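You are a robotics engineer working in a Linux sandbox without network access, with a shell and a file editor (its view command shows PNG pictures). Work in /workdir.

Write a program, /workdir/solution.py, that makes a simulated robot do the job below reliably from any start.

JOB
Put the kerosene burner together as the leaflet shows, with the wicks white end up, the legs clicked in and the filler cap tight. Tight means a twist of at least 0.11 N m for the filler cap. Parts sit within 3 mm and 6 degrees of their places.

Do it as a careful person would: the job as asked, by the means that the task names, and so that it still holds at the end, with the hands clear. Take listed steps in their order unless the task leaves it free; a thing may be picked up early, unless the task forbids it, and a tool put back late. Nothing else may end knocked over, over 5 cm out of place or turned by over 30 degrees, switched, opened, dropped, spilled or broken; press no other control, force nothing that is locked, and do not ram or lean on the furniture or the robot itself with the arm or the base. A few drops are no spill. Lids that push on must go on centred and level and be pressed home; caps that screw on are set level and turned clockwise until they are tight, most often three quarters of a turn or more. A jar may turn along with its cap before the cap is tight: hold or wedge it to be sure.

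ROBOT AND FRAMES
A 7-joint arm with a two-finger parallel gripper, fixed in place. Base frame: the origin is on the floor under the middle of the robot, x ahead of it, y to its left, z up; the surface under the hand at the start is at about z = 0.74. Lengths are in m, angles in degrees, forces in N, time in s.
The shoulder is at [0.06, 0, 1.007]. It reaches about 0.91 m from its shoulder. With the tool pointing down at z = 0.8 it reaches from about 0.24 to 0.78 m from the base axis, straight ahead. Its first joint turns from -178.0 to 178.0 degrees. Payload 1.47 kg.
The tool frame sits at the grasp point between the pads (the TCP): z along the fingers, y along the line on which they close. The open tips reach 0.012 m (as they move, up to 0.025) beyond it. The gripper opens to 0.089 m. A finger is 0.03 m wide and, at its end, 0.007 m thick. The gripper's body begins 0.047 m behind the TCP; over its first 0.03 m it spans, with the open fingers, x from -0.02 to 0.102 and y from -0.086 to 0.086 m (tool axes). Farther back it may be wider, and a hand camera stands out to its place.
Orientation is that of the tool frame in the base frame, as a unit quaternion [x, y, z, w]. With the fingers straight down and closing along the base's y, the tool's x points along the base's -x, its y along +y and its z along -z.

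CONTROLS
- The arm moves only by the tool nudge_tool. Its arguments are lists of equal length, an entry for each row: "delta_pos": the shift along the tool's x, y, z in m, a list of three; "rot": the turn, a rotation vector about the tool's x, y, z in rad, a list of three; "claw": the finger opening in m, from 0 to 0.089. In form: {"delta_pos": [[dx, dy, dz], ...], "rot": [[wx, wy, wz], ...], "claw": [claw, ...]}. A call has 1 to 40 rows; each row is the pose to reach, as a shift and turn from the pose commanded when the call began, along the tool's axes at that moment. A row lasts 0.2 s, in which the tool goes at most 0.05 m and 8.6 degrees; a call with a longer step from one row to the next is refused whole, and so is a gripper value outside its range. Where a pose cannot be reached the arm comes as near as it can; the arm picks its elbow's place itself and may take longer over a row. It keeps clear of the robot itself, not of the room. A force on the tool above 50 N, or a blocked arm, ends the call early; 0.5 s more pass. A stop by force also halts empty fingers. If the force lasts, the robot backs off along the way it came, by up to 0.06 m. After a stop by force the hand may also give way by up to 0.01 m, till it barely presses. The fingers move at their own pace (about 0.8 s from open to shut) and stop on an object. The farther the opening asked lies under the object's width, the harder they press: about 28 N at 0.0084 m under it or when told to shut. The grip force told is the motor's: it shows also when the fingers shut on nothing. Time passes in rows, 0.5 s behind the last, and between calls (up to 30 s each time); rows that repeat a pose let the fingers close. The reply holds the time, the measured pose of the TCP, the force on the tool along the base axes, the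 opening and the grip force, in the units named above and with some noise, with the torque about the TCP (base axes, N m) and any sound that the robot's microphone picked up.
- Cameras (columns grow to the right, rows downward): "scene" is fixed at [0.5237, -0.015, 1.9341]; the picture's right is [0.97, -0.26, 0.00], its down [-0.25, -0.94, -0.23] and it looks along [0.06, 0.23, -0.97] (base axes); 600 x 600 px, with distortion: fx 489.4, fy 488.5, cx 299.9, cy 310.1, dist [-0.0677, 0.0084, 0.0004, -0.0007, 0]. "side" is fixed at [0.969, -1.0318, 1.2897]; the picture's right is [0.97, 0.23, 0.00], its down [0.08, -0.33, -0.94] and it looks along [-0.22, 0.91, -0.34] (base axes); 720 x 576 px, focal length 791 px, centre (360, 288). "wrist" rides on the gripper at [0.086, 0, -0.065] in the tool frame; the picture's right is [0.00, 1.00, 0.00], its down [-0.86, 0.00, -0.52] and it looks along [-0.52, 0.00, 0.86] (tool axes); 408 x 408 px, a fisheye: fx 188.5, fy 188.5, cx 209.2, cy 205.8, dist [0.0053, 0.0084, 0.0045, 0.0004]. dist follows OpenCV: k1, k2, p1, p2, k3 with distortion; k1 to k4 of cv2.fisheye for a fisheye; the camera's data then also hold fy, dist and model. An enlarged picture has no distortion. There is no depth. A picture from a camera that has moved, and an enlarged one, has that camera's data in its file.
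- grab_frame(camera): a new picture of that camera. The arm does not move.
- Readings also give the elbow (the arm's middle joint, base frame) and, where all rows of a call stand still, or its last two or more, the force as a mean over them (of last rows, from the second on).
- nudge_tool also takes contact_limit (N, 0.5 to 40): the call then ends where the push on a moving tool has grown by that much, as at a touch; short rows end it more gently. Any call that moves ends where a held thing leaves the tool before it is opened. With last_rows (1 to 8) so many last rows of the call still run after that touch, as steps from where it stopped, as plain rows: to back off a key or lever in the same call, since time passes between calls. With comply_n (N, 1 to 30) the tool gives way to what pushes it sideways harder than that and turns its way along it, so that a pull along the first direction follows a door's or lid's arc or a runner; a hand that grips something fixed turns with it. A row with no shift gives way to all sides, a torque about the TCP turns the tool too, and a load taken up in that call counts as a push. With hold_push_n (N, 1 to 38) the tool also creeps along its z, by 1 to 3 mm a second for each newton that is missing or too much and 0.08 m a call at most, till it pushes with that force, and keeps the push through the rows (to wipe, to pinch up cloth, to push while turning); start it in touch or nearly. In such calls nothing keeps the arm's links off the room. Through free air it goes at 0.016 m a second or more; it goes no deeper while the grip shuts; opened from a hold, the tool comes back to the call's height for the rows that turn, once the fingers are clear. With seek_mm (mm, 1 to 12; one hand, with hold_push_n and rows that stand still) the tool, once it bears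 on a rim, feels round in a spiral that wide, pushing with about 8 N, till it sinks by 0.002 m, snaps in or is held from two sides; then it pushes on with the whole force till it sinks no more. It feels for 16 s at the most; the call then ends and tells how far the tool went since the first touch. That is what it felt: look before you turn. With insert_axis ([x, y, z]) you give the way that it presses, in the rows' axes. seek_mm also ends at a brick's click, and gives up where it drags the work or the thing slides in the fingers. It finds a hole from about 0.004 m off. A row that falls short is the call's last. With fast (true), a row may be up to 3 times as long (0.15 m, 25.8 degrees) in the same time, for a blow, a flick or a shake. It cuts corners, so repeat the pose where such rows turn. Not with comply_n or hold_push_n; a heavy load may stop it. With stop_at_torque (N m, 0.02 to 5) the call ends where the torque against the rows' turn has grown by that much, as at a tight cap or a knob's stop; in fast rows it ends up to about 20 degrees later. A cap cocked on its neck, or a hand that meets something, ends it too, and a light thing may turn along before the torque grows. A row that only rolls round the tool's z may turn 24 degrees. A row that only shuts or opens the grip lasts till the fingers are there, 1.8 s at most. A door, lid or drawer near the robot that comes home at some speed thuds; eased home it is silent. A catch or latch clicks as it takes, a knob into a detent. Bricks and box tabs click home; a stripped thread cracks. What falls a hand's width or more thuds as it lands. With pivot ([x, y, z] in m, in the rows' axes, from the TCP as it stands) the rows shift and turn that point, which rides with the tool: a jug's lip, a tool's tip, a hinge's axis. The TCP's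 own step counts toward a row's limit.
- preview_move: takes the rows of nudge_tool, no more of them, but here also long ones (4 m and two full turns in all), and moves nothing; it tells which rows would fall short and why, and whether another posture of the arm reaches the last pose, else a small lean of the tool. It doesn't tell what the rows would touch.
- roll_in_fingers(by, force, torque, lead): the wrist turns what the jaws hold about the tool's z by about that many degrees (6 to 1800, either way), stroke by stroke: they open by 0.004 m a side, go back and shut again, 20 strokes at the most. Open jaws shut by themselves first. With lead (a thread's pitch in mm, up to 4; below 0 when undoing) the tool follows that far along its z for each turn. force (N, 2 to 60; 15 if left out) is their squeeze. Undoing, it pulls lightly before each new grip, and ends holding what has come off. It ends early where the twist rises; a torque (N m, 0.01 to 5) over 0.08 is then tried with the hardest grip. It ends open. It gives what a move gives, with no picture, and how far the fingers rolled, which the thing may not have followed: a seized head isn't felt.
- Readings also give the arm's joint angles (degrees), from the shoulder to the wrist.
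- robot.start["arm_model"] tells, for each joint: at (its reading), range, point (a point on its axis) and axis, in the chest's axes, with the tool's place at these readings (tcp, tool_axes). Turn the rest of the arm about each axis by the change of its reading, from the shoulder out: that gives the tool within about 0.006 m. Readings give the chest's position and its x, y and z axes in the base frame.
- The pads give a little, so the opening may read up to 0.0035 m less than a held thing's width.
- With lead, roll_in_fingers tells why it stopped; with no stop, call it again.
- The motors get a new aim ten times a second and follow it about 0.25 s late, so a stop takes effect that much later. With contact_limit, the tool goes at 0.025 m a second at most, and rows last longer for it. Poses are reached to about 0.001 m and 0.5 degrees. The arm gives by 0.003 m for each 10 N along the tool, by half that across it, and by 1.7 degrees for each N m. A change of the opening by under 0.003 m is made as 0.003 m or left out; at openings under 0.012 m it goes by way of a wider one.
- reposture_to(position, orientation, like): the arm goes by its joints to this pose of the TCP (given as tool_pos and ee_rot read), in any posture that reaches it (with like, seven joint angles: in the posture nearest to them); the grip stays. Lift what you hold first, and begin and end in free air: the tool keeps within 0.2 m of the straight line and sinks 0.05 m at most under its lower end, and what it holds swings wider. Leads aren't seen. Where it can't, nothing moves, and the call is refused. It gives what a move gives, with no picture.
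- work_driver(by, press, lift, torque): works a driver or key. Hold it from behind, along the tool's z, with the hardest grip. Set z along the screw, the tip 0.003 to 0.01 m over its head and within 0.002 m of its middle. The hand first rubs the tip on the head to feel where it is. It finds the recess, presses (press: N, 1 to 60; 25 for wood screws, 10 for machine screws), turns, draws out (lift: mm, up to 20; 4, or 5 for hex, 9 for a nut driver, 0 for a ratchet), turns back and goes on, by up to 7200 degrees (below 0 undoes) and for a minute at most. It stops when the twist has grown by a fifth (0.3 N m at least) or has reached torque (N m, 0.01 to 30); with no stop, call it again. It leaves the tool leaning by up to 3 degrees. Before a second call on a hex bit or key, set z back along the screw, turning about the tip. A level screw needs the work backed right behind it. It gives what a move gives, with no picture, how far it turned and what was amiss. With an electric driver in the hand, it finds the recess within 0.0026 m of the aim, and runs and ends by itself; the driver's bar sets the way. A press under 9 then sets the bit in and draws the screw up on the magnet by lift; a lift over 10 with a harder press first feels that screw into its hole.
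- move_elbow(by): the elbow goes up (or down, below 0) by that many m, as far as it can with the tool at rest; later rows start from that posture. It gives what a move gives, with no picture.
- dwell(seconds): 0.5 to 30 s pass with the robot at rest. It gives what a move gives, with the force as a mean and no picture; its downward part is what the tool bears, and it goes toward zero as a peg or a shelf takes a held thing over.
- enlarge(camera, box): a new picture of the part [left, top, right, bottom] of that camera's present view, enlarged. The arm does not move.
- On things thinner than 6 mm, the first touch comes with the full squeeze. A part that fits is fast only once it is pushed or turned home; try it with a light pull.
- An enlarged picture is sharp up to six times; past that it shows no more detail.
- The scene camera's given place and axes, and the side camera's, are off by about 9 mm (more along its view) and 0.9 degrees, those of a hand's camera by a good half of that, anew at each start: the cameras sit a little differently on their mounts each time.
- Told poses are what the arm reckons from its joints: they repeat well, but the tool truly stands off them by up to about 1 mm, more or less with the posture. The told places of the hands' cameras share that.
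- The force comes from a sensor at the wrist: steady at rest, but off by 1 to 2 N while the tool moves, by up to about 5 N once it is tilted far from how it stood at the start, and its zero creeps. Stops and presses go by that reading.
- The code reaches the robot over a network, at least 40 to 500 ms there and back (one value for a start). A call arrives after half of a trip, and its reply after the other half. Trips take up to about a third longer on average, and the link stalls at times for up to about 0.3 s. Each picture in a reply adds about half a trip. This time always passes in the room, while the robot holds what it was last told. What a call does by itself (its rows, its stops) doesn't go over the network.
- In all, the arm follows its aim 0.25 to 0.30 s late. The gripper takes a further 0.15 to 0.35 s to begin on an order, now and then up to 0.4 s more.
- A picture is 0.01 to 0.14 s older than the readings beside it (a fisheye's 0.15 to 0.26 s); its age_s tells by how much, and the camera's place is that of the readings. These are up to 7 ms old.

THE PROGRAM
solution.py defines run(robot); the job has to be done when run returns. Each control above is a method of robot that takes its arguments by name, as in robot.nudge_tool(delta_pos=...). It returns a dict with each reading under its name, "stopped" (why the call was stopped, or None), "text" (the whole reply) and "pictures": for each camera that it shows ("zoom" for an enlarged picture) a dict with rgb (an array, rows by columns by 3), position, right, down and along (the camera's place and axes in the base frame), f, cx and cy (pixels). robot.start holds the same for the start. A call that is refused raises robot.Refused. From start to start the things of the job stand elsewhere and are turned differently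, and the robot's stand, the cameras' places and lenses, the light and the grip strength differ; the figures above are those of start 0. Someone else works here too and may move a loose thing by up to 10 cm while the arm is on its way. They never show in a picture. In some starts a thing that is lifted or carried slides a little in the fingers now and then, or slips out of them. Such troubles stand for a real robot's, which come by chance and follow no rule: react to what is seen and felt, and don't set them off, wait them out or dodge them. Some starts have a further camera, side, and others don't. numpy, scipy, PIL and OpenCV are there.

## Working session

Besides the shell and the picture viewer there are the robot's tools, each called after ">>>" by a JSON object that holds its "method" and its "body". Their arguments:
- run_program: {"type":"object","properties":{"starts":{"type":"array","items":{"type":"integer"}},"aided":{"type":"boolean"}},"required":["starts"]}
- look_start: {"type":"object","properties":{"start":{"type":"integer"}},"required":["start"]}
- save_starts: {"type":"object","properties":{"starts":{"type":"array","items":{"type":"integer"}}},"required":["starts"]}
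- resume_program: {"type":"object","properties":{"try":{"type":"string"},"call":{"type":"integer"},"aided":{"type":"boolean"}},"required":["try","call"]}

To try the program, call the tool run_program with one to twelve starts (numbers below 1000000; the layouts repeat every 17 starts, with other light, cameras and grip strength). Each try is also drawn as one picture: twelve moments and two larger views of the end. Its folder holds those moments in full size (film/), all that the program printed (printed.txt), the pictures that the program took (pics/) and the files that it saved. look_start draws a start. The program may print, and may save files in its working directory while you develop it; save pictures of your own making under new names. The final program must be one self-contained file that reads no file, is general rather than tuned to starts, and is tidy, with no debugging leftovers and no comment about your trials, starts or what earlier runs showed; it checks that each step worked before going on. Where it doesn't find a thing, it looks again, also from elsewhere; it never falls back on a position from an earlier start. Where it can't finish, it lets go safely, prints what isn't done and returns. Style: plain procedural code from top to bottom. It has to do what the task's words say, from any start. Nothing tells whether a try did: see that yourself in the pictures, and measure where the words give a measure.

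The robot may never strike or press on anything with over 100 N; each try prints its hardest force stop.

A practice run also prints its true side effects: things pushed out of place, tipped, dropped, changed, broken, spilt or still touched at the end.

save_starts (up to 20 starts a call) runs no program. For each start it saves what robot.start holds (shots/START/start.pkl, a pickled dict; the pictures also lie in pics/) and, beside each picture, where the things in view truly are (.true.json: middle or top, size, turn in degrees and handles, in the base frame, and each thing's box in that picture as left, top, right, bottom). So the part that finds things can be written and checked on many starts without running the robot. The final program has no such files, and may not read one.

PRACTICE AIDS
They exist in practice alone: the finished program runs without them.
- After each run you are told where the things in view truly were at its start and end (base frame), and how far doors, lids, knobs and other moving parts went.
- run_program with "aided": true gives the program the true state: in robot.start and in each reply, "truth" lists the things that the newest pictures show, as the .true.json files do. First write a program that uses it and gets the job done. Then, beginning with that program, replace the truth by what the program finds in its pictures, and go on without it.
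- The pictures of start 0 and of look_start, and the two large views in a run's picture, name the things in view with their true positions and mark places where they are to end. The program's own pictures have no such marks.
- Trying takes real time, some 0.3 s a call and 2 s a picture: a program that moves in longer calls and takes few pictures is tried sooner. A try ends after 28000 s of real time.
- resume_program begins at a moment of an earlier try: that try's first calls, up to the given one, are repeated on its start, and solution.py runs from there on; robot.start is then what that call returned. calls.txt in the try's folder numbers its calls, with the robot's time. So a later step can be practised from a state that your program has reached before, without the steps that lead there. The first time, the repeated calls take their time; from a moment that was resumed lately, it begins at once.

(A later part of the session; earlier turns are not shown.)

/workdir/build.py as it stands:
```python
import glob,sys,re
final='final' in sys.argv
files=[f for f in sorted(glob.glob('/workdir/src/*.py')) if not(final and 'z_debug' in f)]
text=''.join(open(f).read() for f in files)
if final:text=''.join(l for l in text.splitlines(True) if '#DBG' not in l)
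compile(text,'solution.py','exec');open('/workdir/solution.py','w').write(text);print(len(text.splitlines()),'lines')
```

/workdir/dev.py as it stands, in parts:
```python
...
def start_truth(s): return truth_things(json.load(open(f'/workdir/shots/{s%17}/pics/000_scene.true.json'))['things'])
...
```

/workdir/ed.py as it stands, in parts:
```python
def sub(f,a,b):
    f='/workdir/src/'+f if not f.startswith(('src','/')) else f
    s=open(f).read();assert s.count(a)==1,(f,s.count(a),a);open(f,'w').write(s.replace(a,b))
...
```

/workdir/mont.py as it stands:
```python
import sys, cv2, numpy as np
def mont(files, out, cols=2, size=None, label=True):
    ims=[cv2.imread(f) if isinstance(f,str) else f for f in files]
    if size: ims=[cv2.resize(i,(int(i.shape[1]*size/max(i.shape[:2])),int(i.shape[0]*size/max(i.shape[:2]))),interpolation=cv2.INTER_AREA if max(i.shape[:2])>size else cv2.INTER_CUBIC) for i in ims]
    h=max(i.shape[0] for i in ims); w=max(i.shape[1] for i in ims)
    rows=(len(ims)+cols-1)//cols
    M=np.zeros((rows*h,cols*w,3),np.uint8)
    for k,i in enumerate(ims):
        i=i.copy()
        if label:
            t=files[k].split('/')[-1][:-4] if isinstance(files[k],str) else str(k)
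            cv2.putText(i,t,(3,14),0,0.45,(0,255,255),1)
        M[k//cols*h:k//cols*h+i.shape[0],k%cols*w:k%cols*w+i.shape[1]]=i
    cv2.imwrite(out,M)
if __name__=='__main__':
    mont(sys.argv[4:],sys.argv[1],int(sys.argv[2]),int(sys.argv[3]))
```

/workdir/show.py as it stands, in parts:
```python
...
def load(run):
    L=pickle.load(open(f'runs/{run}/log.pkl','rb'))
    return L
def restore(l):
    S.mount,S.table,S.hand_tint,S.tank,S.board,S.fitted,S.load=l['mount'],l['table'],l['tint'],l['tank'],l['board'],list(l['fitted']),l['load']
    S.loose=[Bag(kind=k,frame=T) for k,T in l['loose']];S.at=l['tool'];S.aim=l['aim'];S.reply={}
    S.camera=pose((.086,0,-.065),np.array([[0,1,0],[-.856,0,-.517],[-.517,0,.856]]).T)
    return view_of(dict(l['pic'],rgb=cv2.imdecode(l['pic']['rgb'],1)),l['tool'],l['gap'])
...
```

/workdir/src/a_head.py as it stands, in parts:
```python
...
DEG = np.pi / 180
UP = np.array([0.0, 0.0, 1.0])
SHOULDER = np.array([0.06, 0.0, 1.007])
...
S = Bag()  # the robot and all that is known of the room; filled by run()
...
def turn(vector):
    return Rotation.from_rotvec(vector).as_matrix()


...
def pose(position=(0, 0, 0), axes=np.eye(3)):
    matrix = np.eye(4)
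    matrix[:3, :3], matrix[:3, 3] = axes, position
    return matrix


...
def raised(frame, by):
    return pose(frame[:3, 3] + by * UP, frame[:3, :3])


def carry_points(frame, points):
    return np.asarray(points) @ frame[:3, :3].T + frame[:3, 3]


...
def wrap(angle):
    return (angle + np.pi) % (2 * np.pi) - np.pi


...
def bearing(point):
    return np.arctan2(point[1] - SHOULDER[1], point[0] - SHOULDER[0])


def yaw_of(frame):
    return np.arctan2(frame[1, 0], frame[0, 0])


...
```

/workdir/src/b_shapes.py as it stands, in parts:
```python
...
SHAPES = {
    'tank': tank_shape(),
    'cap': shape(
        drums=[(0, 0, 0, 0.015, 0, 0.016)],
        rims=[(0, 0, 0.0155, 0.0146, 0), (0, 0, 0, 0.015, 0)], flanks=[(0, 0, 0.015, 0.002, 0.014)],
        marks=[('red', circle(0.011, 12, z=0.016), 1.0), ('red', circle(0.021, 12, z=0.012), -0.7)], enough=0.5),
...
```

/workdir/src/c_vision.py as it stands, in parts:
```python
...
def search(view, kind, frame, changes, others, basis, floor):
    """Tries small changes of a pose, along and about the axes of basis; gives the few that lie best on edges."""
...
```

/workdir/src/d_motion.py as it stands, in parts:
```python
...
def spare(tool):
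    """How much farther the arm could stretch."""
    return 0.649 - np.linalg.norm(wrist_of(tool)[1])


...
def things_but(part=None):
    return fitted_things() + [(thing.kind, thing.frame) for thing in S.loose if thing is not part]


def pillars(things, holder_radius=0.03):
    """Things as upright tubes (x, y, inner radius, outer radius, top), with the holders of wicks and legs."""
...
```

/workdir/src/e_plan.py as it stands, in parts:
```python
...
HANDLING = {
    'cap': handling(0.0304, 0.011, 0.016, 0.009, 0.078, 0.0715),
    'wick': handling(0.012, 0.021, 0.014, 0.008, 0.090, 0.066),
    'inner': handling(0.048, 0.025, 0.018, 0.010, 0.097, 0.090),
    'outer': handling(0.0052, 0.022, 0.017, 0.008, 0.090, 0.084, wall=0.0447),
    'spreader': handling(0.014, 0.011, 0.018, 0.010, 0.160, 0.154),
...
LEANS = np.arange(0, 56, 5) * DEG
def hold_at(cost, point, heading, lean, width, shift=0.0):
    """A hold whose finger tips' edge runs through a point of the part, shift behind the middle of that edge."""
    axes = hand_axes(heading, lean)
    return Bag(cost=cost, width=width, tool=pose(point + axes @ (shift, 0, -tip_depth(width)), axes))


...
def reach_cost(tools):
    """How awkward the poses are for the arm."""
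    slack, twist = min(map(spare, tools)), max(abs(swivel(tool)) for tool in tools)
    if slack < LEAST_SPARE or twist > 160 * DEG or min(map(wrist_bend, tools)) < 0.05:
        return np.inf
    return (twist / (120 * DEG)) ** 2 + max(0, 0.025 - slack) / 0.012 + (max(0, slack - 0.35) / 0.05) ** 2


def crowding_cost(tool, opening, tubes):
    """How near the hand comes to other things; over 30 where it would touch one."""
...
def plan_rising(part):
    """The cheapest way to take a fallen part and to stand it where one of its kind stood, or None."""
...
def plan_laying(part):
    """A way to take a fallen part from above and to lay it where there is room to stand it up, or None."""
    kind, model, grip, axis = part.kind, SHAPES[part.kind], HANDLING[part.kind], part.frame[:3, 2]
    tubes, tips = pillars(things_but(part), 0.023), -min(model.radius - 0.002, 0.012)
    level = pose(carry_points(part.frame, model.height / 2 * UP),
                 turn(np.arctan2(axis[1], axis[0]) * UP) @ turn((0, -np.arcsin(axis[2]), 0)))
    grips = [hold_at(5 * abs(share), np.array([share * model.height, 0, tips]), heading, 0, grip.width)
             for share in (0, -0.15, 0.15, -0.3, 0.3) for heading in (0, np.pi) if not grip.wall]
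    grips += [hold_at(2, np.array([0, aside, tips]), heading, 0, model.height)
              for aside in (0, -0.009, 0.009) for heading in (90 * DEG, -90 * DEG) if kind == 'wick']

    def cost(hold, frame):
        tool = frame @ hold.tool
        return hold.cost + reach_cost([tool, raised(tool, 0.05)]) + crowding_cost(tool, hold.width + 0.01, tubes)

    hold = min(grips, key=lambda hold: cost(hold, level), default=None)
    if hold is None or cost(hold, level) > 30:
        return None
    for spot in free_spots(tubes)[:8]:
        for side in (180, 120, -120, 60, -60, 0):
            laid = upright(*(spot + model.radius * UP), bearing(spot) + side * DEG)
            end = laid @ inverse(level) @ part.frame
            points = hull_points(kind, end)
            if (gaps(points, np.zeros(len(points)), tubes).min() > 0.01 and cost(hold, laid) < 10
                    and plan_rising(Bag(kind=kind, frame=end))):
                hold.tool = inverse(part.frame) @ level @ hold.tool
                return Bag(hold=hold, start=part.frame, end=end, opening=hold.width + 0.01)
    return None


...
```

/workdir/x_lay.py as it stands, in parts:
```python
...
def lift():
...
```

```bash
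cd /workdir && cat src/g_steps.py src/z_debug.py
```

```text
# ---------------------------------------------------------------- taking

def hover(tool, kind, frame):
    """The pose with the finger tips a little above a part."""
    lowest = carry_points(tool, hand_points(0.03))[:, 2].min()
    return raised(tool, hull_points(kind, frame)[:, 2].max() + 0.012 - lowest)


def close_on(part, way):
    """Goes on to a loose part from close by and grips it; tells whether it is in the fingers."""
    hold, before, opening = way.hold, S.aim, S.claw
    tool = way.start @ hold.tool
    if not feel(tool, 4) or np.linalg.norm((S.at - tool)[:3, 3]) < 0.0035:
        way.grip = inverse(S.at) @ way.start
        way.grip[1, 3] = inverse(hold.tool)[1, 3]
        set_fingers(0)
        say('gripped', part.kind, str(S.reply['finger_gap']), S.reply['finger_force'], f'lean {np.arccos(-hold.tool[2, 2]) / DEG:.0f}')  #DBG
        if holding(hold.width):
            S.way, S.load = way, (part.kind, way.grip)
            S.taken = S.load  #DBG
            S.loose = [thing for thing in S.loose if thing is not part]
            return True
        set_fingers(opening)
    say('MISSED', part.kind, (S.at - tool)[:3, 3] * 1e3)  #DBG
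    move(before)
    return False


def grasp(part, way):
    """Looks closely at a standing part and grips it; tells whether it is in the fingers."""
    kind, hold = part.kind, way.hold
    spin, wide = inverse(part.frame) @ way.start, hold.width + HANDLING[kind].wide
    travel(hover(way.start @ hold.tool, kind, part.frame), min(OPEN, wide + 0.012))
    if not look_closely(part):
        return False
    way.start = part.frame @ spin
    move(hover(way.start @ hold.tool, kind, part.frame), wide)
    return close_on(part, way)


def holding(width):
    return abs(S.reply['finger_gap'] - width) < max(0.0025, 0.15 * width)


def let_go():
    """Opens the fingers a little and draws them up off the part."""
    kind, frame = S.load[0], S.at @ S.load[1]
    S.load = None
    set_fingers(S.way.hold.width + HANDLING[kind].release)
    follow(line(S.aim, raised(S.aim, 0.02), 0.006))
    move(hover(S.aim, kind, frame))


def lift():
    follow(line(S.aim, raised(S.aim, 0.02), 0.005) + glide(raised(S.aim, 0.02), raised(S.aim, 0.05)))


def set_down(frame):
    """Stands the load on the table or in its holder, trying round about if it lands beside the hole."""
    tool = frame @ inverse(S.way.grip)
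    travel(raised(tool, 0.05))
    record('down', look(np.concatenate([hull_points(S.load[0], S.at @ S.load[1]), hull_points(S.load[0], frame)])), [(S.load[0], S.at @ S.load[1]), (S.load[0], frame)])  #DBG
    for attempt in range(30 if in_holder(S.load[0], frame) else 1):
        aim = pose((*polar(0.0009 * np.sqrt(attempt), attempt * 137.5 * DEG), 0)) @ tool
        if attempt:
            follow([raised(S.aim, 0.004), raised(aim, S.aim[2, 3] + 0.004 - aim[2, 3])])
        feel(raised(aim, -0.004), 3)
        say('set down', attempt, (S.at - tool)[:3, 3] * 1e3, np.array(S.reply['joint angles']), quiet=True)  #DBG
        if S.at[2, 3] < tool[2, 3] + 0.007:
            break
    let_go()


def stand_up(part):
    """Stands a fallen part upright, or first lays it in the open; the hand swivels only with its fingers down."""
    way = plan_rising(part) or plan_laying(part)
    if way is None:
        raise Mishap(f'there is no way to stand the {NAMES[part.kind]} up')
    start, end = way.start @ way.hold.tool, way.end @ way.hold.tool
    go_above(unleaned(start))
    travel(start @ pose(-0.045 * UP), way.opening)
    if close_on(part, way):
        say('joints', np.array(S.reply['joint angles']))  #DBG
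        lift()
        go_above(unleaned(start))
        go_above(unleaned(end))
        set_down(way.end)
        go_above(unleaned(end))
        if tilt_of(way.end) < 45 * DEG:
            S.loose.append(Bag(kind=part.kind, frame=way.end))
        else:
            survey()


def slide_ring(ring):
    """Brings a ring that lies too far out for a sound grip nearer; tells whether it did."""
    way = plan_slide(ring)
    if way is None or not grasp(ring, way):
        return False
    start = raised(S.aim, 0.001)
    end = raised(way.end @ way.hold.tool, 0.001)
    follow([between(start, end, share) for share in eased(25)] + [raised(end, -0.001)], contact_limit=10)
    S.loose.append(Bag(kind='ring', frame=slid(way.start, S.at @ way.grip)))
    say('slid ring', (S.loose[-1].frame - way.start)[:2, 3] * 1e3, S.reply['stopped'])  #DBG
    let_go()
    return True


def inspect(part, seat):
    """Looks at the place of a loose part from above; gives a leaning part of its kind, the nearest one, or None."""
    way = plan(part, seat)
    tool = way.start @ way.hold.tool if way else pose(part.frame[:3, 3], hand_axes(bearing(part.frame[:3, 3])))
    go_above(tool, OPEN)
    return min(look_around(part), default=None,
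               key=lambda thing: (tilt_of(thing.frame) < DEG, apart(thing.frame, part.frame)))


def take(kind, seat):
    """Finds a part of this kind and lifts it."""
    place, slides = SHOULDER, 0
    holes = homes_of(kind)[-1:] if SHAPES[kind].foot else []
    for _ in range(10):
        guess = min((thing for thing in S.loose if thing.kind == kind), default=None,
                    key=lambda thing: (not on_burner(thing), np.linalg.norm(thing.frame[:2, 3] - place[:2])))
        if guess is None and holes:
            guess = Bag(kind=kind, frame=holes.pop())
        elif guess is None:
            if kind not in LYING:
                break
            stand_up(find_fallen(kind))
            continue
        part = guess if on_burner(guess) else inspect(guess, seat)
        if part is None:
            S.loose = [thing for thing in S.loose if thing is not guess]
            continue
        place, way = part.frame[:3, 3], plan(part, seat)
        if apart(part.frame, guess.frame) > 0.03:
            say('moved', kind, apart(part.frame, guess.frame))  #DBG
            continue
        if kind == 'ring' and slides < 2 and (way is None or way.hold.cost > 2.6) and slide_ring(part):
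            slides += 1
        elif way is None:
            raise Mishap(f'there is no way to grip the {NAMES[kind]}')
        elif grasp(part, way):
            if not on_burner(part):
                way.start = upright(*way.start[:2, 3], S.table + SHAPES[kind].foot, yaw_of(way.start))
                S.homes.append((kind, way.start))
            return lift()
    raise Mishap(f'the {NAMES[kind]} was not found and taken')


# ---------------------------------------------------------------- setting on

def tool_for(height):
    """The tool pose that holds the load upright over its seat, with its foot at this height over the tank's."""
    seat = S.way.seat
    return raised(S.tank @ seat, height - seat[2, 3]) @ inverse(S.load[1])


def sight(wide):
    """Measures the tank and the load in one view; tells whether the tank is where it was."""
    kind, before = S.load[0], S.tank
    load = S.at @ S.load[1]
    whole = around(S.tank[:3, 3], 0.115, 0.06)
    middle = np.concatenate([around(S.tank[:3, 3], 0.065, 0.09)[12:],
                             around((S.tank @ S.way.seat)[:3, 3], 0.025, HANDLING[kind].entry)[12:]])
    for points in (whole if wide else middle, around(S.tank[:3, 3], 0.23)):
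        view = look(np.concatenate([hull_points(kind, load), points]))
        if find_tank(view, [(kind, load)]):
            break
        record('LOST ' + kind, view, [(kind, load), ('tank', S.tank)], S.note)  #DBG
    else:
        raise Mishap('the kerosene tank is not where it was')
    if SHAPES[kind].radius > 0.02:
        measure_load(view)
    record(('high ' if wide else 'low ') + kind, view, [(kind, S.at @ S.load[1]), ('tank', S.tank)], S.note)  #DBG
    return apart(S.tank, before) < 0.01


def bring_over():
    """Carries the load high over its seat, following the tank if that has been moved."""
    kind, hold = S.load[0], S.way.hold
    for _ in range(4):
        travel(drawn_in(overhead(tool_for(HANDLING[kind].entry), S.load), S.load))
        if sight(True):
            return
        cost, S.way.seat = plan_seat(kind, S.way.seat, hold.tool, hold.width)
        say('tank moved', cost)  #DBG
        if cost > 30:
            break
    raise Mishap(f'the {NAMES[kind]} cannot be brought over its place')


def snapped():
    """Pushes the leg that stands in its socket home; tells whether it was heard to click."""
    for limit in (18, 21):
        feel(raised(S.aim, -0.022), limit, 0.002)
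        say('push', limit, f'short {((S.at @ S.load[1])[2, 3] - S.table - HANDLING["leg"].seat) * 1e3:.1f}', S.reply['wrist_force'])  #DBG
        if any(row.startswith('heard') and 'snap' in row for row in S.reply['text'].splitlines()):
            return True
    return False


def insert():
    """Lowers the load on to its seat, trying round about if it lands on a rim."""
    kind = S.load[0]
    grip = HANDLING[kind]
    unseen_slide = min(grip.depth, 0.03) if SHAPES[kind].radius < 0.02 else 0.0
    clear = grip.entry + max(0.012, unseen_slide)
    bring_over()
    for offset in map(pose, [(0, 0, 0)] * 2 + [*circle(0.002, 5), *circle(0.0035, 8)]):
        move(tool_for(clear))
        if not sight(kind == 'spreader'):
            bring_over()
            continue
        move(offset @ tool_for(clear))
        touched = feel(offset @ tool_for(grip.seat - 0.010), 5, 0.0025)
        short = (S.at @ S.load[1])[2, 3] - S.table - grip.seat
        say('insert', kind, touched, f'short {short * 1e3:.1f}', S.reply['wrist_force'], str(S.reply['finger_gap']))  #DBG
        if touched and (snapped() if kind == 'leg' else short < (grip.entry - grip.seat) / 2):
            return
    move(tool_for(clear))
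    raise Mishap(f'the {NAMES[kind]} does not go on to its place')


def misplaced(kind, seat):
    """Looks at a part that was let go on its seat; gives its pose if it sits beside it, and else None."""
    set_fingers(min(OPEN, S.claw + 0.03))
    frames = []
    for spin in (0, 50 * DEG, -100 * DEG):
        if spin:
            axes = hand_axes(bearing(S.at[:3, 3]) + np.clip(swivel(S.aim) + spin, -150 * DEG, 150 * DEG))
            above = hover(pose((S.tank @ seat)[:3, 3], axes), kind, raised(S.tank @ seat, 0.02))
            travel(drawn_in(max(above, overhead(above), key=lambda tool: tool[2, 3])), OPEN)
            find_tank(look(around(S.tank[:3, 3], 0.15, 0.06)), [(kind, S.tank @ seat)])
        frame = find_on_seat(kind, seat)
        if frame is not None:
            if np.linalg.norm((frame - S.tank @ seat)[:3, 3]) < 0.003 and tilt_of(frame) < 3 * DEG:
                return None
            frames.append(frame)
    if not frames:
        raise Mishap(f'the {NAMES[kind]} is not seen on its place')
    return frames[0]


# ---------------------------------------------------------------- the filler cap

def twist():
    return float(S.reply['torque'][2])


def tighten_cap(seat):
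    """Turns the cap clockwise, a quarter turn at a time, until it resists; tells whether it is tight."""
    grip, stroke, lead, thread = HANDLING['cap'], 90 * DEG, 0.003, 0.0056
    opening = grip.width + grip.release
    tubes = pillars(things_but())
    options = []
    for hold in holds('cap')[:8]:
        for part in spun('cap', S.tank @ seat):
            tools = [part @ upright(0, 0, -0.005, -share * stroke) @ hold.tool for share in (0, 0.5, 1)]
            cost = hold.cost + reach_cost(tools + [raised(tool, 0.035) for tool in tools])
            if cost < min([option[0] for option in options], default=30):
                options.append((cost + max(crowding_cost(tool, opening, tubes) for tool in tools), part, hold))
    if not options:
        raise Mishap('the filler cap is out of reach')
    _, start, hold = min(options, key=lambda option: option[0])

    def at(angle, sunk):
        return start @ upright(0, 0, -min(sunk, thread), -angle) @ hold.tool

    travel(raised(at(0, 0), 0.025), opening)
    feel(at(0, 0), 4)
    sunk, tight = 0.0, False
    for _ in range(14):
        rest = twist()
        set_fingers(0)
        if not holding(grip.width):
            break
        stopped = follow([at(share * stroke, sunk + share * lead / 4) for share in np.linspace(0, 1, 24)[1:]],
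                         stop_at_torque=0.16)
        say('stroke', _, stopped, f'{wrap(heading_of(at(0, 0)) - heading_of(S.at)) / DEG:.0f}', round(twist() - rest, 2), S.reply['wrist_force'], S.reply['torque'])  #DBG
        done = wrap(heading_of(at(0, 0)) - heading_of(S.aim))
        sunk += lead * done / (2 * np.pi)
        if stopped:
            twists = []
            while len(twists) < 10 and max(twists, default=0) < 0.22:
                done += 2.5 * DEG
                follow([at(done, sunk)] * 3)
                twists.append(twist() - rest)
            say('twists', np.round(twists, 2))  #DBG
            tight = max(twists) > 0.14
            if tight:
                break
        set_fingers(opening)
        follow([at(angle, sunk) for angle in np.linspace(done, 0, 13)[1:]] + [at(0, sunk)])
    set_fingers(opening)
    move(raised(S.aim, 0.03))
    return tight


def screw_down(seat):
    """Tightens the cap that is set on the neck and looks whether it has gone down the thread."""
    home = upright(*NECK, 0.066)
    if not tighten_cap(seat) or misplaced('cap', home) is not None:
        raise Mishap('the filler cap is not tight')
    S.fitted[-1], S.tight = ('cap', home), True


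# ---------------------------------------------------------------- the job

def put_on(kind, seat):
    """Takes a part and sets it on its seat, again if it comes to sit beside it."""
    for _ in range(3):
        take(kind, seat)
        insert()
        let_go()
        frame = None if kind == 'leg' else misplaced(kind, S.way.seat)
        if frame is None:
            S.fitted.append((kind, S.way.seat))
            return
        S.loose.append(Bag(kind=kind, frame=frame))
    raise Mishap(f'the {NAMES[kind]} does not stay on its place')


def persist(step, *arguments):
    """Does a step; after a mishap it frees the hand, surveys the table anew and tries again."""
    for attempt in range(5):
        try:
            if S.load:
                set_down(S.way.start)
            if attempt or S.tank is None:
                survey(attempt // 2 % 2)
            if attempt > 1 and S.hand_tint is not None:
                search_table()
            return step(*arguments)
        except (Mishap, S.robot.Refused) as mishap:
            print(f'Mishap: {mishap}.')
            say('MISHAP', mishap)  #DBG
            keep_truth()  #DBG
    raise Mishap('it does not get any further')


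def run(robot):
    """Learns the camera, sets the parts on in the leaflet's order and takes the hand clear."""
    vars(S).update(robot=robot, mount=np.eye(4), scene_error=np.eye(4), table=TABLE_HEIGHT, hand_tint=None,
                   tank=None, board=None, loose=[], fitted=[], homes=[], load=None, claw=OPEN, tight=False)
    note(robot.start)
    S.aim = S.at.copy()
    S.camera = inverse(S.at) @ view_of(robot.start['pictures']['wrist']).told
    try:
        persist(learn_camera)
        for kind, seat in seats():
            persist(put_on, kind, seat)
            if kind == 'cap':
                persist(screw_down, seat)
        print('The burner is put together.')
    except Mishap:
        left = [f'{count} x {NAMES[kind]}' for kind, count in missing().items() if count]
        print('Not done:', ', '.join(left + ['tightening the filler cap'] * (not S.tight)))
    except Exception:  #DBG
        import traceback  #DBG
        print(traceback.format_exc()[-1200:])  #DBG
    try:
        if S.load:
            set_down(S.way.start)
        park(0)
    except (Mishap, robot.Refused) as mishap:
        print(f'The hand is not clear: {mishap}.')
    finish_log()  #DBG


LOG, LINES = [], []
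np.set_printoptions(precision=3, suppress=True, linewidth=200)


def say(*words, quiet=False):
    text = ' '.join(f'{w:.2f}' if isinstance(w, float) else str(w.round(1)) if isinstance(w, np.ndarray) and abs(w).max() > 1.5 else str(w) for w in words)
    LINES.append(f"[{S.reply.get('time_s', 0):.0f}] {text}" if hasattr(S, 'reply') else text)


def keep_shot(reply):
    S.shot = reply


def keep_scene(view):
    LOG.append(dict(tag='scene', view=dict(vars(view), tones=None, maps={}, image=cv2.imencode('.png', view.image.round().clip(0, 255).astype(np.uint8))[1]),
                    error=S.scene_error, table=S.table, fitted=list(S.fitted), tank=S.tank, time=S.reply['time_s']))
    say(f'#{len(LOG) - 1}', 'scene')


def keep_truth():
    view = look(around(S.at[:3, 3], 0.3))
    record('mishap', view, [])


def record(tag, view, items, *words):
    pic = dict(S.shot['pictures']['zoom'])
    pic['rgb'] = cv2.imencode('.png', pic['rgb'])[1]
    LOG.append(dict(tag=tag, pic=pic, tool=view.tool, gap=view.opening, items=items, mount=S.mount, table=S.table, tint=S.hand_tint,
                    tank=S.tank, board=S.board, fitted=list(S.fitted), loose=[(t.kind, t.frame) for t in S.loose], load=S.load,
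                    truth=S.shot.get('truth'), taken=getattr(S, 'taken', None), aim=S.aim, q=S.reply['joint angles'], time=S.reply['time_s']))
    say(f'#{len(LOG) - 1}', tag, *words)


def finish_log():
    pickle.dump(LOG, open('log.pkl', 'wb'))
    open('log.txt', 'w').write('\n'.join(LINES) + '\n')
    print('fitted', len(S.fitted), 'time', S.reply['time_s'])
```

```bash
cd /workdir && cat show.py && cat t_lay.py && cat x_lay.py && ls runs | tail -8 && grep -n -i -E "mishap|rising|lying|MISSED" runs/031_start136/log.txt | head -60
```

```text
from dev import *
import sys
def load(run):
    L=pickle.load(open(f'runs/{run}/log.pkl','rb'))
    return L
def restore(l):
    S.mount,S.table,S.hand_tint,S.tank,S.board,S.fitted,S.load=l['mount'],l['table'],l['tint'],l['tank'],l['board'],list(l['fitted']),l['load']
    S.loose=[Bag(kind=k,frame=T) for k,T in l['loose']];S.at=l['tool'];S.aim=l['aim'];S.reply={}
    S.camera=pose((.086,0,-.065),np.array([[0,1,0],[-.856,0,-.517],[-.517,0,.856]]).T)
    return view_of(dict(l['pic'],rgb=cv2.imdecode(l['pic']['rgb'],1)),l['tool'],l['gap'])
if __name__=='__main__':
    ims=[];bare=False
    for a in sys.argv[1:]:
        if a=='raw':bare=not bare;continue
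        if 'start' in a:L=load(a);continue
        l=L[int(a)];v=restore(l);ims.append(draw(v,[] if bare else l['items'],[t for t in things_but() if t[0]!='tank' or all(k!='tank' for k,_ in l['items'])] if l['tag']!='cal' and l['tag'][:4] not in('wide','near') else [],k=1.5,text=a+' '+l['tag']))
    mont(ims,'v/a.png',3 if len(ims)!=4 else 2,612 if len(ims)<7 else 500)
from show import *
say=lambda *a,**k:None
import builtins
rng=np.random.default_rng(int(sys.argv[2]));kind=sys.argv[1];n=dict(rise=0,lay=0,none=0);worst=0
import dev;dev.say=say
for s in range(17):
    th=start_truth(s);reset();S.tank=[f for k,f in th if k=='tank'][0];S.reply={}
    S.camera=pose((.086,0,-.065),np.array([[0,1,0],[-.856,0,-.517],[-.517,0,.856]]).T)
    S.board=upright(*(S.tank[:2,3]+polar(.25,np.arctan2(*(np.array([-1,1])*0+([f for k,f in th if k=='ring'][0]-[f for k,f in th if k=='jacket'][0])[:2,3])[::-1])+np.pi/2)),.74,np.arctan2(*(([f for k,f in th if k=='ring'][0]-[f for k,f in th if k=='jacket'][0])[:2,3])[::-1]))
    mine=[f for k,f in th if k==kind];j=rng.integers(len(mine))
    order=['cap','wick','inner','outer','spreader','jacket','leg','ring'];done=order[:order.index(kind)]
    S.fitted=[(k,t) for k,t in seats() if k in done]+[(k,t) for k,t in seats() if k==kind][:-1]
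    S.homes=[(k,f) for k,f in th if k in done]+[(kind,f) for f in mine]
    S.loose=[Bag(kind=k,frame=f) for k,f in th if k not in done+['tank',kind]]
    m=SHAPES[kind];tubes=pillars(things_but(),.021)
    for rep in range(5):
        while 1:
            F=upright(*(mine[j][:2,3]+rng.normal(0,.05,2)),.74+m.radius,rng.uniform(0,7))@pose(axes=turn((0,np.pi/2,0)))@pose(-m.height/2*UP)
            P=carry_points(F,sleeve(m.radius,0,m.height))
            if gaps(P,np.zeros(len(P)),tubes).min()>0:break
        p=Bag(kind=kind,frame=F);t=time.time()
        r='rise' if plan_rising(p) else 'lay' if plan_laying(p) else 'none';n[r]+=1;worst=max(worst,time.time()-t)
        if r=='none':print(s,(carry_points(F,m.height/2*UP)[:2]).round(2),'gap %.0f'%(1e3*gaps(P,np.zeros(len(P)),tubes).min()),'r %.2f'%np.linalg.norm(carry_points(F,m.height/2*UP)[:2]-SHOULDER[:2]),'%.1fs'%(time.time()-t),end='; ')
print(kind,n,'worst %.1f s'%worst)


def keep_truth():
    pass


_lift, DROPS = lift, {}


def lift():
    _lift()
    kind = S.load[0]
    if DROPS.get(kind, 0) > 0 and hasattr(S.way, 'seat'):
        DROPS[kind] -= 1
        m, tubes = SHAPES[kind], pillars(things_but(), 0.024)
        spots = [s for s in free_spots(tubes) if 0.004 < gaps(s[None], np.zeros(1), tubes).min() and np.linalg.norm(s[:2] - S.way.start[:2, 3]) < 0.1]
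        spots.sort(key=lambda s: np.linalg.norm(s[:2] - S.way.start[:2, 3]) + RNG.uniform(0, 0.03))
        spot = spots[0]
        lean = RNG.uniform(0, 7)
        frame = pose(spot + 0.004 * UP, turn(np.array([*polar(22 * DEG, lean), 0])) @ S.way.start[:3, :3])
        travel(raised(frame @ inverse(S.way.grip), 0.04))
        feel(frame @ inverse(S.way.grip), 3)
        S.load = None
        set_fingers(0.05)
        move(raised(S.aim, 0.06))
        say('DROP', kind, spot)
        raise Mishap('dropped ' + kind)


def run(robot):
    global RNG
    vars(S).update(robot=robot, mount=np.eye(4), scene_error=np.eye(4), table=TABLE_HEIGHT, hand_tint=None,
                   tank=None, board=None, loose=[], fitted=[], homes=[], load=None, claw=OPEN, tight=False)
    note(robot.start)
    S.aim = S.at.copy()
    S.camera = inverse(S.at) @ view_of(robot.start['pictures']['wrist']).told
    RNG = np.random.default_rng(int(robot.start['pictures']['scene']['rgb'].sum()))
    import builtins
    shown = builtins.print
    globals()['print'] = lambda *a: None
    persist(learn_camera)
    report, real = [], plan_rising
    todo = seats()
    for i in (1, 2, 3, 4, 5, 6, 11, 12, 13):
        kind, seat = todo[i]
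        DROPS[kind] = int(i in (6, 13))
        first, calls = len(LINES), []

        def refusing(part):
            calls.append(1)
            return None if len(calls) == 1 else real(part)
        globals()['plan_rising'] = refusing
        try:
            persist(put_on, kind, seat)
            failed = False
        except Mishap:
            failed = True
        if i in (6, 13):
            report.append(f"{kind}: " + ','.join(l.split('] ')[1][:46] for l in LINES[first:] if 'MISHAP' in l or 'gripped' in l or 'MISSED' in l) + '!FAIL' * failed)
    shown('\n'.join(report))
    park(0)
    finish_log()
030_start138
030_start139
030_start140
030_start141
031_start130
031_start136
031_start137
031_start140
69:[314] MISHAP dropped wick
83:[349] lying? wick 1.24 [0.51, 0.606]
84:[361] #38 lying1 wick [0.507, 0.609]
85:[370] #39 lying2 wick 0.41 90.00
86:[370] MISHAP there is no way to stand the wick up
100:[402] lying? wick 1.24 [0.51, 0.606]
101:[414] #43 lying1 wick [0.507, 0.61]
102:[423] #44 lying2 wick 0.51 90.00
103:[423] rising 30 None
104:[423] MISHAP there is no way to stand the wick up
118:[453] lying? wick 1.24 [0.51, 0.606]
119:[464] #48 lying1 wick [0.507, 0.61]
120:[474] #49 lying2 wick 0.47 90.00
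121:[474] rising 30 None
122:[474] MISHAP there is no way to stand the wick up
136:[510] lying? wick 1.24 [0.51, 0.606]
137:[521] #53 lying1 wick [0.507, 0.61]
138:[530] #54 lying2 wick 0.49 89.99
139:[530] rising 30 None
140:[530] MISHAP there is no way to stand the wick up
170:[650] MISHAP dropped leg
238:[752] MISHAP the burner leg was not found and taken
257:[790] lying? leg 1.11 [0.707, -0.001]
258:[801] #86 lying1 leg [0.698, 0.007]
259:[812] #87 lying2 leg 0.42 89.72
260:[812] rising 30 None
261:[812] rising 11.30 [90, (121, np.float64(0.056)), (57, np.float64(0.148))]
272:[877] lying? leg 1.17 [0.722, 0.083]
273:[888] #91 lying1 leg [0.721, 0.086]
274:[898] #92 lying2 leg 0.47 90.00
275:[898] rising 11.05 [90, (121, np.float64(0.056)), (57, np.float64(0.148))]
289:[972] MISHAP the burner leg slipped out of the fingers
304:[1000] lying? leg 0.94 [0.749, 0.038]
305:[1013] #99 lying1 leg [0.751, 0.043]
306:[1023] #100 lying2 leg 0.49 94.35
307:[1023] rising 4.20 [90, (49, np.float64(0.029)), (57, np.float64(0.148))]
```

```bash
cd /workdir && sed -n '/toppl/,$p' runs/031_start130/log.txt | grep -v -E "^\[[0-9]+\] +(find|set down)" | cut -c1-170 | tail -75
```

```text
(no output)
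```

```bash
cd /workdir && sed -n '/dropped leg/,$p' runs/031_start130/log.txt | grep -v -E "^\[[0-9]+\] +(set down)" | cut -c1-130 | head -120; python3 show.py 031_start136 43 44 031_start130 95 96
```

```text
[989] MISHAP dropped leg
[993] #72 scene
[993] survey [('spreader', [0.755, -0.262]), ('cap', [0.523, -0.072]), ('ring', [0.857, 0.01]), ('jacket', [0.506, 0.549]), ('oute
[1006]   find cap [0.88, 0.39]
[1006]   leaning leg 0.00 28.08
[1006]   find leg [0.47, 0.49, 0.49]
[1006] #73 wide leg
[1006] moved leg 0.04
[1011]   find cap [0.86, 0.32]
[1011]   find ring [0.2, 0.15]
[1011]   leaning leg 0.00 31.06
[1011]   find leg [0.43, 0.53, 0.52]
[1011] #74 wide leg
[1015] #75 near leg 0.61 [ 6.6  2.9 -0. ]
[1020]   find cap [0.86, 0.43]
[1020]   find ring [0.14, 0.19]
[1020]   leaning leg 0.00 23.44
[1020]   find leg [0.45, 0.56, 0.4]
[1020] #76 wide leg
[1025] #77 near leg 0.59 [ 7.   2.3 -0. ]
[1030]   find cap [0.92, 0.37]
[1030]   find ring [0.15, 0.22]
[1030]   leaning leg 0.02 23.75
[1030]   find leg [0.53, 0.55, 0.45]
[1030] #78 wide leg
[1035] #79 near leg 0.53 [ 0.718 -0.114 -0.004]
[1041]   find cap [0.82, 0.3]
[1041]   find ring [0.19]
[1041]   leaning leg 0.02 26.76
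[1041]   find leg [0.43, 0.53, 0.43]
[1041] #80 wide leg
[1045] #81 near leg 0.60 [9.8 2.5 0. ]
[1050]   find cap [0.84, 0.36]
[1050]   find ring [0.14, 0.15]
[1050]   leaning leg 0.00 30.54
[1050]   find leg [0.51, 0.53, 0.4]
[1050] #82 wide leg
[1055] #83 near leg 0.56 [10.6  3.7 -0. ]
[1061]   find cap [0.9, 0.37]
[1061]   find ring [0.13, 0.15, 0.17]
[1061]   leaning leg 0.00 20.42
[1061]   find leg [0.46, 0.55, 0.47]
[1061] #84 wide leg
[1066] #85 near leg 0.53 [-0.098  0.371 -0.   ]
[1072]   find cap [0.86, 0.37]
[1072]   find ring [0.14, 0.15]
[1072]   leaning leg 0.02 24.41
[1072]   find leg [0.48, 0.47, 0.47]
[1072] #86 wide leg
[1077] #87 near leg 0.70 [ 0.7  3.5 -0. ]
[1084] gripped leg 0.0 22.80 lean 0
[1086] MISSED leg [ 0.287 -0.001  0.357]
[1094]   find ring [0.18, 0.14, 0.12]
[1094]   leaning leg 0.00 28.95
[1094]   find leg [0.48, 0.47, 0.53]
[1094] #88 wide leg
[1094] moved leg 0.03
[1099]   find cap [0.92, 0.32]
[1099]   find ring [0.13, 0.21]
[1099]   leaning leg 0.02 24.81
[1099]   find leg [0.42, 0.55, 0.48]
[1099] #89 wide leg
[1104] #90 near leg 0.61 [0.365 0.94  0.041]
[1104] MISHAP the burner leg was not found and taken
[1110] #91 scene
[1110] survey [('spreader', [0.755, -0.262]), ('cap', [0.523, -0.072]), ('ring', [0.857, 0.01]), ('jacket', [0.506, 0.549]), ('out
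[1126]   find cap [0.84, 0.36]
[1126]   leaning leg 0.00 22.39
[1126]   find leg [0.39, 0.57, 0.43]
[1126] #92 wide leg
[1126] moved leg 0.04
[1131]   find cap [0.88, 0.42]
[1131]   find ring [0.2, 0.2]
[1131]   leaning leg 0.00 30.10
[1131]   find leg [0.45, 0.47, 0.45]
[1131] #93 wide leg
[1137]   find spreader [0.87, 0.19, 0.24]
[1137]   find cap [0.86, 0.37, 0.37]
[1137]   leaning leg 0.03 19.25
[1137]   find leg [0.26, 0.28, 0.19]
[1137] #94 wide leg
[1137] lying? leg 0.84 [0.65, 0.038]
[1145] #95 lying1 leg [0.641, 0.033]
[1157] #96 lying2 leg 0.60 90.00
[1157] MISHAP there is no way to stand the burner leg up
[1166] #97 scene
[1166] survey [('spreader', [0.755, -0.262]), ('cap', [0.523, -0.072]), ('ring', [0.857, 0.012]), ('jacket', [0.506, 0.549]), ('ou
[1182]   find cap [0.88, 0.41]
[1182]   leaning leg 0.00 28.01
[1182]   find leg [0.51, 0.53, 0.46]
[1182] #98 wide leg
[1182] moved leg 0.04
[1186]   find cap [0.88, 0.36]
[1186]   find ring [0.19, 0.19]
[1186]   leaning leg 0.03 25.05
[1186]   find leg [0.49, 0.47, 0.48]
[1186] #99 wide leg
[1186] moved leg 0.05
[1192]   find cap [0.86, 0.32]
[1192]   find ring [0.14, 0.16, 0.18]
[1192]   leaning leg 0.00 30.03
[1192]   find leg [0.49, 0.46, 0.48]
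[1192] #100 wide leg
[1196] #101 near leg 0.66 [9.7 3.4 0. ]
[1204] gripped leg 0.0 21.90 lean 0
[1206] MISSED leg [0.117 0.061 0.157]
[1213]   find cap [0.9, 0.42]
[1213]   find ring [0.16, 0.2]
[1213]   leaning leg 0.00 28.57
[1213]   find leg [0.49, 0.5, 0.57]
[1213] #102 wide leg
[1218] #103 near leg 0.59 [ 5.9  2.1 -0. ]
[1223]   find cap [0.9, 0.36]
[1223]   find ring [0.18]
[1223]   leaning leg 0.02 23.27
[1223]   find leg [0.54, 0.51, 0.42]
[1223] #104 wide leg
[1227] #105 near leg 0.71 [ 2.2  1.2 -0. ]
[1234] gripped leg 0.0 21.00 lean 0
[1236] MISSED leg [0.566 0.071 0.257]
```

View /workdir/v/a.png

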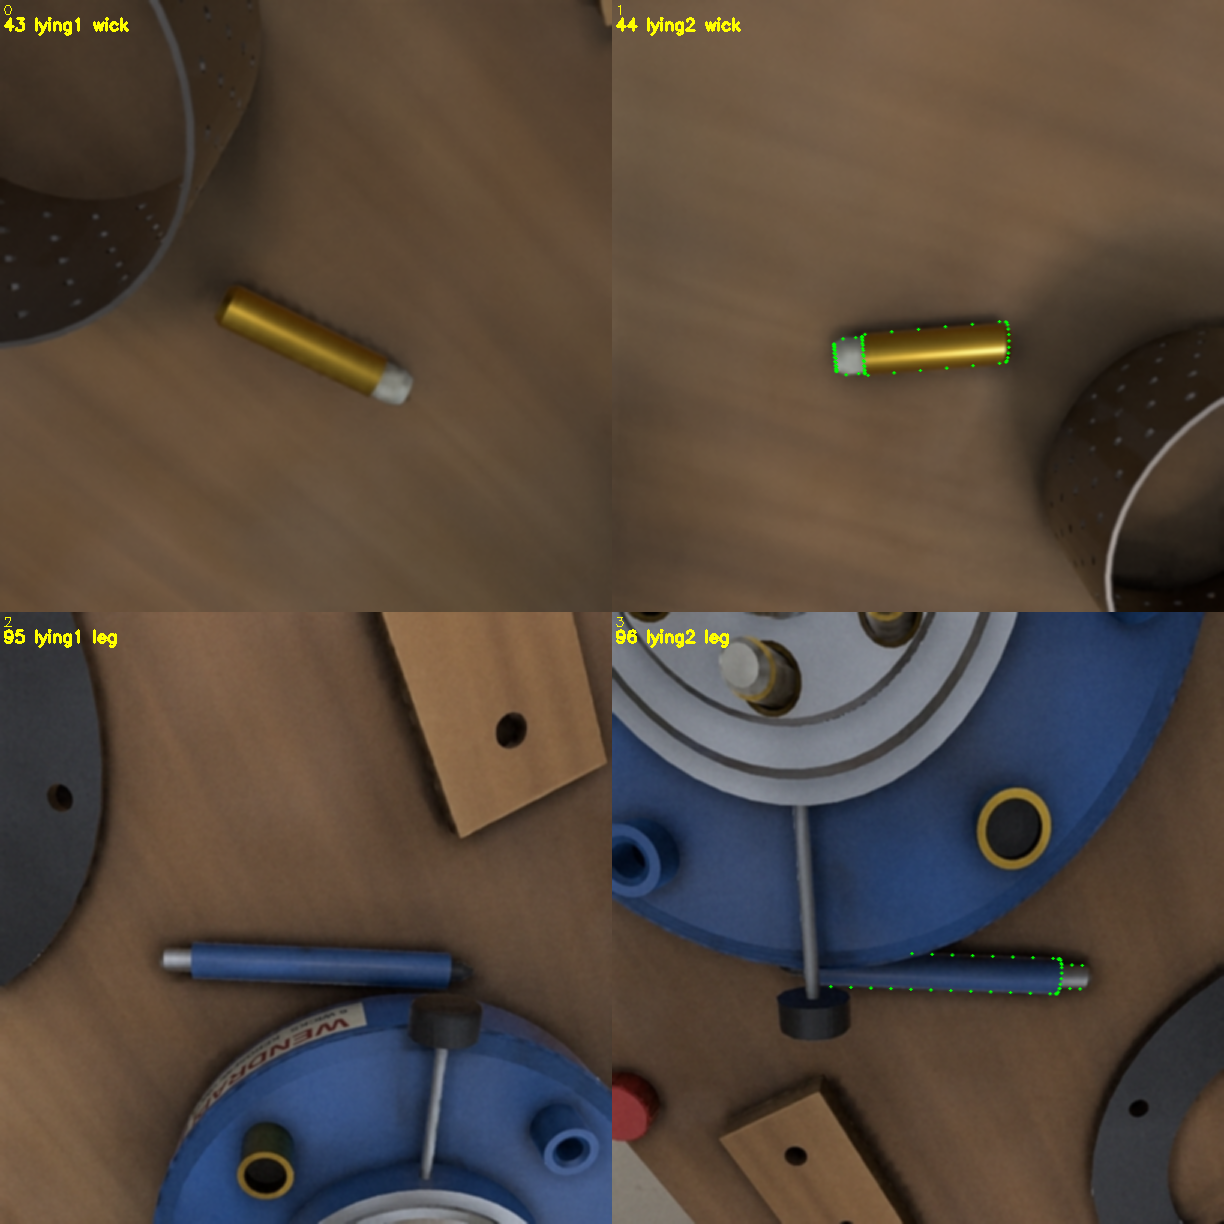

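```bash
cd /workdir && cat > t_a.py <<'E'
from show import *
import dev
dev.say=lambda *a,**k:None
for run,i in (('031_start136',44),('031_start130',96)):
    L=load(run);l=L[i];restore(l)
    kind,frame=l['items'][0]
    th=start_truth(int(run.split('start')[1])%17)
    S.homes=[(kind,f) for k,f in th if k==kind]
    part=Bag(kind=kind,frame=frame)
    model,grip,axis=SHAPES[kind],HANDLING[kind],frame[:3,2]
    tubes,tips=pillars(things_but(part),0.023),-min(model.radius-0.002,0.012)
    level=pose(carry_points(frame,model.height/2*UP),turn(np.arctan2(axis[1],axis[0])*UP)@turn((0,-np.arcsin(axis[2]),0)))
    print(run,np.linalg.norm(level[:2,3]-SHOULDER[:2]),np.degrees(wrap(yaw_of(level)-bearing(level[:3,3]))))
    for lean in (0,15,30,45):
      for share in (0,-.3,.3,-.42):
        for h in (0,np.pi):
            hold=hold_at(0,np.array([share*model.height,0,tips+0.0155*np.sin(lean*DEG)*0]),h,lean*DEG,grip.width,-0.0155*(lean>0))
            tool=level@hold.tool
            print(lean,share,round(h),'%.3f'%spare(tool),'%.1f'%reach_cost([tool,raised(tool,.05)]),'%.1f'%crowding_cost(tool,hold.width+.01,tubes),end=' | ')
      print()
    t=time.time();print(plan_rising(part),plan_laying(part),time.time()-t)
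E
python3 build.py && python3 t_a.py; cat dev.py | head -30
```

```text
1922 lines
031_start136 0.7568680504861492 101.46088476209458
0 0 0 -0.032 inf 0.0 | 0 0 3 -0.032 inf 3.4 | 0 -0.3 0 -0.035 inf 34.3 | 0 -0.3 3 -0.035 inf 34.3 | 0 0.3 0 -0.029 inf 34.4 | 0 0.3 3 -0.029 inf 2.8 | 0 -0.42 0 -0.037 inf 2.9 | 0 -0.42 3 -0.037 inf 2.9 | 
15 0 0 -0.054 inf inf | 15 0 3 -0.020 inf inf | 15 -0.3 0 -0.059 inf inf | 15 -0.3 3 -0.021 inf inf | 15 0.3 0 -0.049 inf inf | 15 0.3 3 -0.018 inf inf | 15 -0.42 0 -0.061 inf inf | 15 -0.42 3 -0.022 inf inf | 
30 0 0 -0.077 inf inf | 30 0 3 -0.018 inf inf | 30 -0.3 0 -0.083 inf inf | 30 -0.3 3 -0.018 inf inf | 30 0.3 0 -0.071 inf inf | 30 0.3 3 -0.018 inf inf | 30 -0.42 0 -0.086 inf inf | 30 -0.42 3 -0.018 inf inf | 
45 0 0 -0.103 inf inf | 45 0 3 -0.023 inf inf | 45 -0.3 0 -0.111 inf inf | 45 -0.3 3 -0.022 inf inf | 45 0.3 0 -0.096 inf inf | 45 0.3 3 -0.025 inf inf | 45 -0.42 0 -0.114 inf inf | 45 -0.42 3 -0.022 inf inf | 
None None 0.12819623947143555
031_start130 0.5863869415848858 -167.56161472121022
0 0 0 0.139 inf 68.6 | 0 0 3 0.139 0.0 60.7 | 0 -0.3 0 0.099 inf 51.9 | 0 -0.3 3 0.099 0.0 44.1 | 0 0.3 0 0.178 inf 79.5 | 0 0.3 3 0.178 0.0 79.5 | 0 -0.42 0 0.083 inf 41.5 | 0 -0.42 3 0.083 0.0 3.6 | 
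15 0 0 0.052 inf inf | 15 0 3 0.218 0.0 inf | 15 -0.3 0 0.013 inf inf | 15 -0.3 3 0.179 0.0 inf | 15 0.3 0 0.092 inf inf | 15 0.3 3 0.257 0.0 inf | 15 -0.42 0 -0.003 inf inf | 15 -0.42 3 0.163 0.0 inf | 
30 0 0 -0.018 inf inf | 30 0 3 0.267 inf inf | 30 -0.3 0 -0.058 inf inf | 30 -0.3 3 0.228 inf inf | 30 0.3 0 0.022 inf inf | 30 0.3 3 0.305 inf inf | 30 -0.42 0 -0.074 inf inf | 30 -0.42 3 0.213 inf inf | 
45 0 0 -0.083 inf inf | 45 0 3 0.290 inf inf | 45 -0.3 0 -0.123 inf inf | 45 -0.3 3 0.253 inf inf | 45 0.3 0 -0.043 inf inf | 45 0.3 3 0.326 inf inf | 45 -0.42 0 -0.139 inf inf | 45 -0.42 3 0.238 inf inf | 
None None 0.176316499710083
import glob,pickle,json,cv2,numpy as np,time
from mont import mont
np.set_printoptions(precision=4,suppress=True,linewidth=200)
exec(''.join(open(f).read() for f in sorted(glob.glob(__import__('os').environ.get('SRC','/workdir/src')+'/*.py'))))
def reset(): S.homes=[];S.load=None;S.mount=np.eye(4);S.table=.74;S.hand_tint=None
reset()
KIND={'kerosene tank':'tank','filler cap':'cap','wick tube':'wick','inner flame tube':'inner','outer flame tube':'outer','flame spreader':'spreader','burner jacket':'jacket','burner leg':'leg','pot ring':'ring'}
def truth_things(T):
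    out=[]
    for t in T:
        if t['name'] not in KIND:continue
        k=KIND[t['name']];y=np.radians(t['yaw']);c=np.array(t['centre'][:2])
        if k=='tank':c=c+.004*np.array([-np.sin(y),np.cos(y)])
        out.append((k,upright(*c,t['foot_top_z'][0],y)))
    return out
def start_truth(s): return truth_things(json.load(open(f'/workdir/shots/{s%17}/pics/000_scene.true.json'))['things'])
def draw(view,items,others=(),k=2,text='',floor=0):
    im=cv2.resize(cv2.cvtColor(np.clip(view.image,0,255).astype(np.uint8),cv2.COLOR_RGB2BGR),None,fx=k,fy=k,interpolation=cv2.INTER_CUBIC)
    for n,(kind,T) in enumerate(items):
        P=carry_points(T,outline(kind,T,view)[0]);P=P[~hidden(P,view,list(items)+list(others))&(P[:,2]>floor)]
        for u in (project(view,P)[0]+.5)*k-.5:
            if abs(u).max()<5000:cv2.circle(im,(int(u[0]*16),int(u[1]*16)),16,[(0,255,0),(255,0,255),(0,255,255)][n%3],-1,cv2.LINE_AA,4)
    cv2.putText(im,text,(3,30),0,.55,(0,255,255),2)
    return im
```

```bash
cd /workdir && cat > t_b.py <<'E'
import glob,re,numpy as np
for kind in ('leg','wick'):
    wide,near=[],[]
    for f in sorted(glob.glob('runs/02[0789]_*/log.txt')+glob.glob('runs/031_*/log.txt')+glob.glob('runs/018_*/log.txt')):
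        L=open(f).read().split('\n');last=None;n=None
        for i,l in enumerate(L):
            m=re.search(r'find %s (\[.*\])'%kind,l)
            if m:last=eval(m.group(1))
            m=re.search(r'near %s ([\d.]+)'%kind,l)
            if m:n=float(m.group(1))
            m=re.search(r'gripped %s ([\d.]+) '%kind,l)
            if m and n is not None and last:
                ok=float(m.group(1))>0.005
                wide.append((max(last),ok));near.append((n,ok));n=None
    for name,a in (('wide',wide),('near',near)):
        a=np.array(a);print(kind,name,'true',np.sort(a[a[:,1]>0,0])[:14],len(a),'false',np.sort(a[a[:,1]==0,0]))
E
python3 t_b.py
```

```text
leg wide true [0.28 0.42 0.45 0.47 0.5  0.53 0.55 0.57 0.61 0.62 0.62 0.62 0.64 0.64] 226 false [0.48 0.49 0.49 0.54 0.54 0.55]
leg near true [0.39 0.44 0.56 0.62 0.64 0.7  0.71 0.73 0.74 0.79 0.8  0.81 0.84 0.86] 226 false [0.64 0.66 0.67 0.68 0.7  0.71]
wick wide true [0.56 0.61 0.61 0.63 0.65 0.65 0.67 0.67 0.67 0.67 0.67 0.67 0.68 0.68] 254 false []
wick near true [0.62 0.66 0.68 0.68 0.69 0.71 0.72 0.73 0.73 0.75 0.76 0.76 0.76 0.77] 254 false []
```

```bash
cd /workdir && cat ed.py && python3 - <<'E'
from ed import *
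sub('e_plan','''    grips = [hold_at(5 * abs(share), np.array([share * model.height, 0, tips]), heading, 0, grip.width)
             for share in (0, -0.15, 0.15, -0.3, 0.3) for heading in (0, np.pi) if not grip.wall]
    grips += [hold_at(2, np.array([0, aside, tips]), heading, 0, model.height)
              for aside in (0, -0.009, 0.009) for heading in (90 * DEG, -90 * DEG) if kind == 'wick']
''','''    grips = []
    for lean in LEANS[:7:3] if not grip.wall else ():
        shift = 0.012 * (lean > 0)
        low, extra = tips + (0.0155 - shift) * np.sin(lean), lean / (8 * DEG)
        grips += [hold_at(extra + 5 * abs(share), np.array([share * model.height, 0, low]), heading, lean, grip.width,
                          shift) for share in (0, -0.15, 0.15, -0.3, 0.3, -0.42, 0.42) for heading in (0, np.pi)]
        grips += [hold_at(extra + 2, np.array([0, aside, low]), heading, lean, model.height, shift)
                  for aside in ((0,) if lean else (0, -0.009, 0.009)) for heading in (90 * DEG, -90 * DEG)
                  if kind == 'wick']
''')
sub('g_steps','''            return lift()
    raise''','''            return lift()
        elif SHAPES[kind].foot:
            S.loose = [thing for thing in S.loose if thing is not part]
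    raise''')
E
python3 t_a.py | grep -v '|' | cut -c1-200; (python3 t_lay.py wick 1 & python3 t_lay.py leg 1; wait)
```

```text
def sub(f,a,b):
    f='/workdir/src/'+f if not f.startswith(('src','/')) else f
    s=open(f).read();assert s.count(a)==1,(f,s.count(a),a);open(f,'w').write(s.replace(a,b))
def cut(f,a,b,new=''):
    f='/workdir/src/'+f
    s=open(f).read();assert s.count(a)==1,(f,s.count(a),a);i=s.index(a);j=len(s) if b is None else s.index(b,i+1);open(f,'w').write(s[:i]+new+s[j:])
031_start136 0.7568680504861492 101.46088476209458
None None 0.14525079727172852
031_start130 0.5863869415848858 -167.56161472121022
None None 0.16848301887512207
4 [0.41 0.11] gap 2 r 0.37 0.7s; 9 [ 0.73 -0.15] gap 3 r 0.69 0.2s; 13 [ 0.76 -0.09] gap 3 r 0.71 0.2s; 16 [ 0.81 -0.25] gap 34 r 0.79 0.2s; 16 [ 0.76 -0.22] gap 11 r 0.73 0.2s; leg {'rise': 65, 'lay': 15, 'none': 5} worst 1.1 s
1 [0.24 0.51] gap 7 r 0.54 0.2s; 9 [0.42 0.28] gap 7 r 0.46 0.5s; 9 [0.44 0.23] gap 0 r 0.44 0.5s; 10 [0.57 0.07] gap 7 r 0.51 0.5s; wick {'rise': 45, 'lay': 36, 'none': 4} worst 18.9 sTraceback (most recent call last):
  File "<stdin>", line 2, in <module>
  File "/workdir/ed.py", line 3, in sub
    s=open(f).read();assert s.count(a)==1,(f,s.count(a),a);open(f,'w').write(s.replace(a,b))
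      ~~~~^^^
FileNotFoundError: [Errno 2] No such file or directory: '/workdir/src/e_plan'
```

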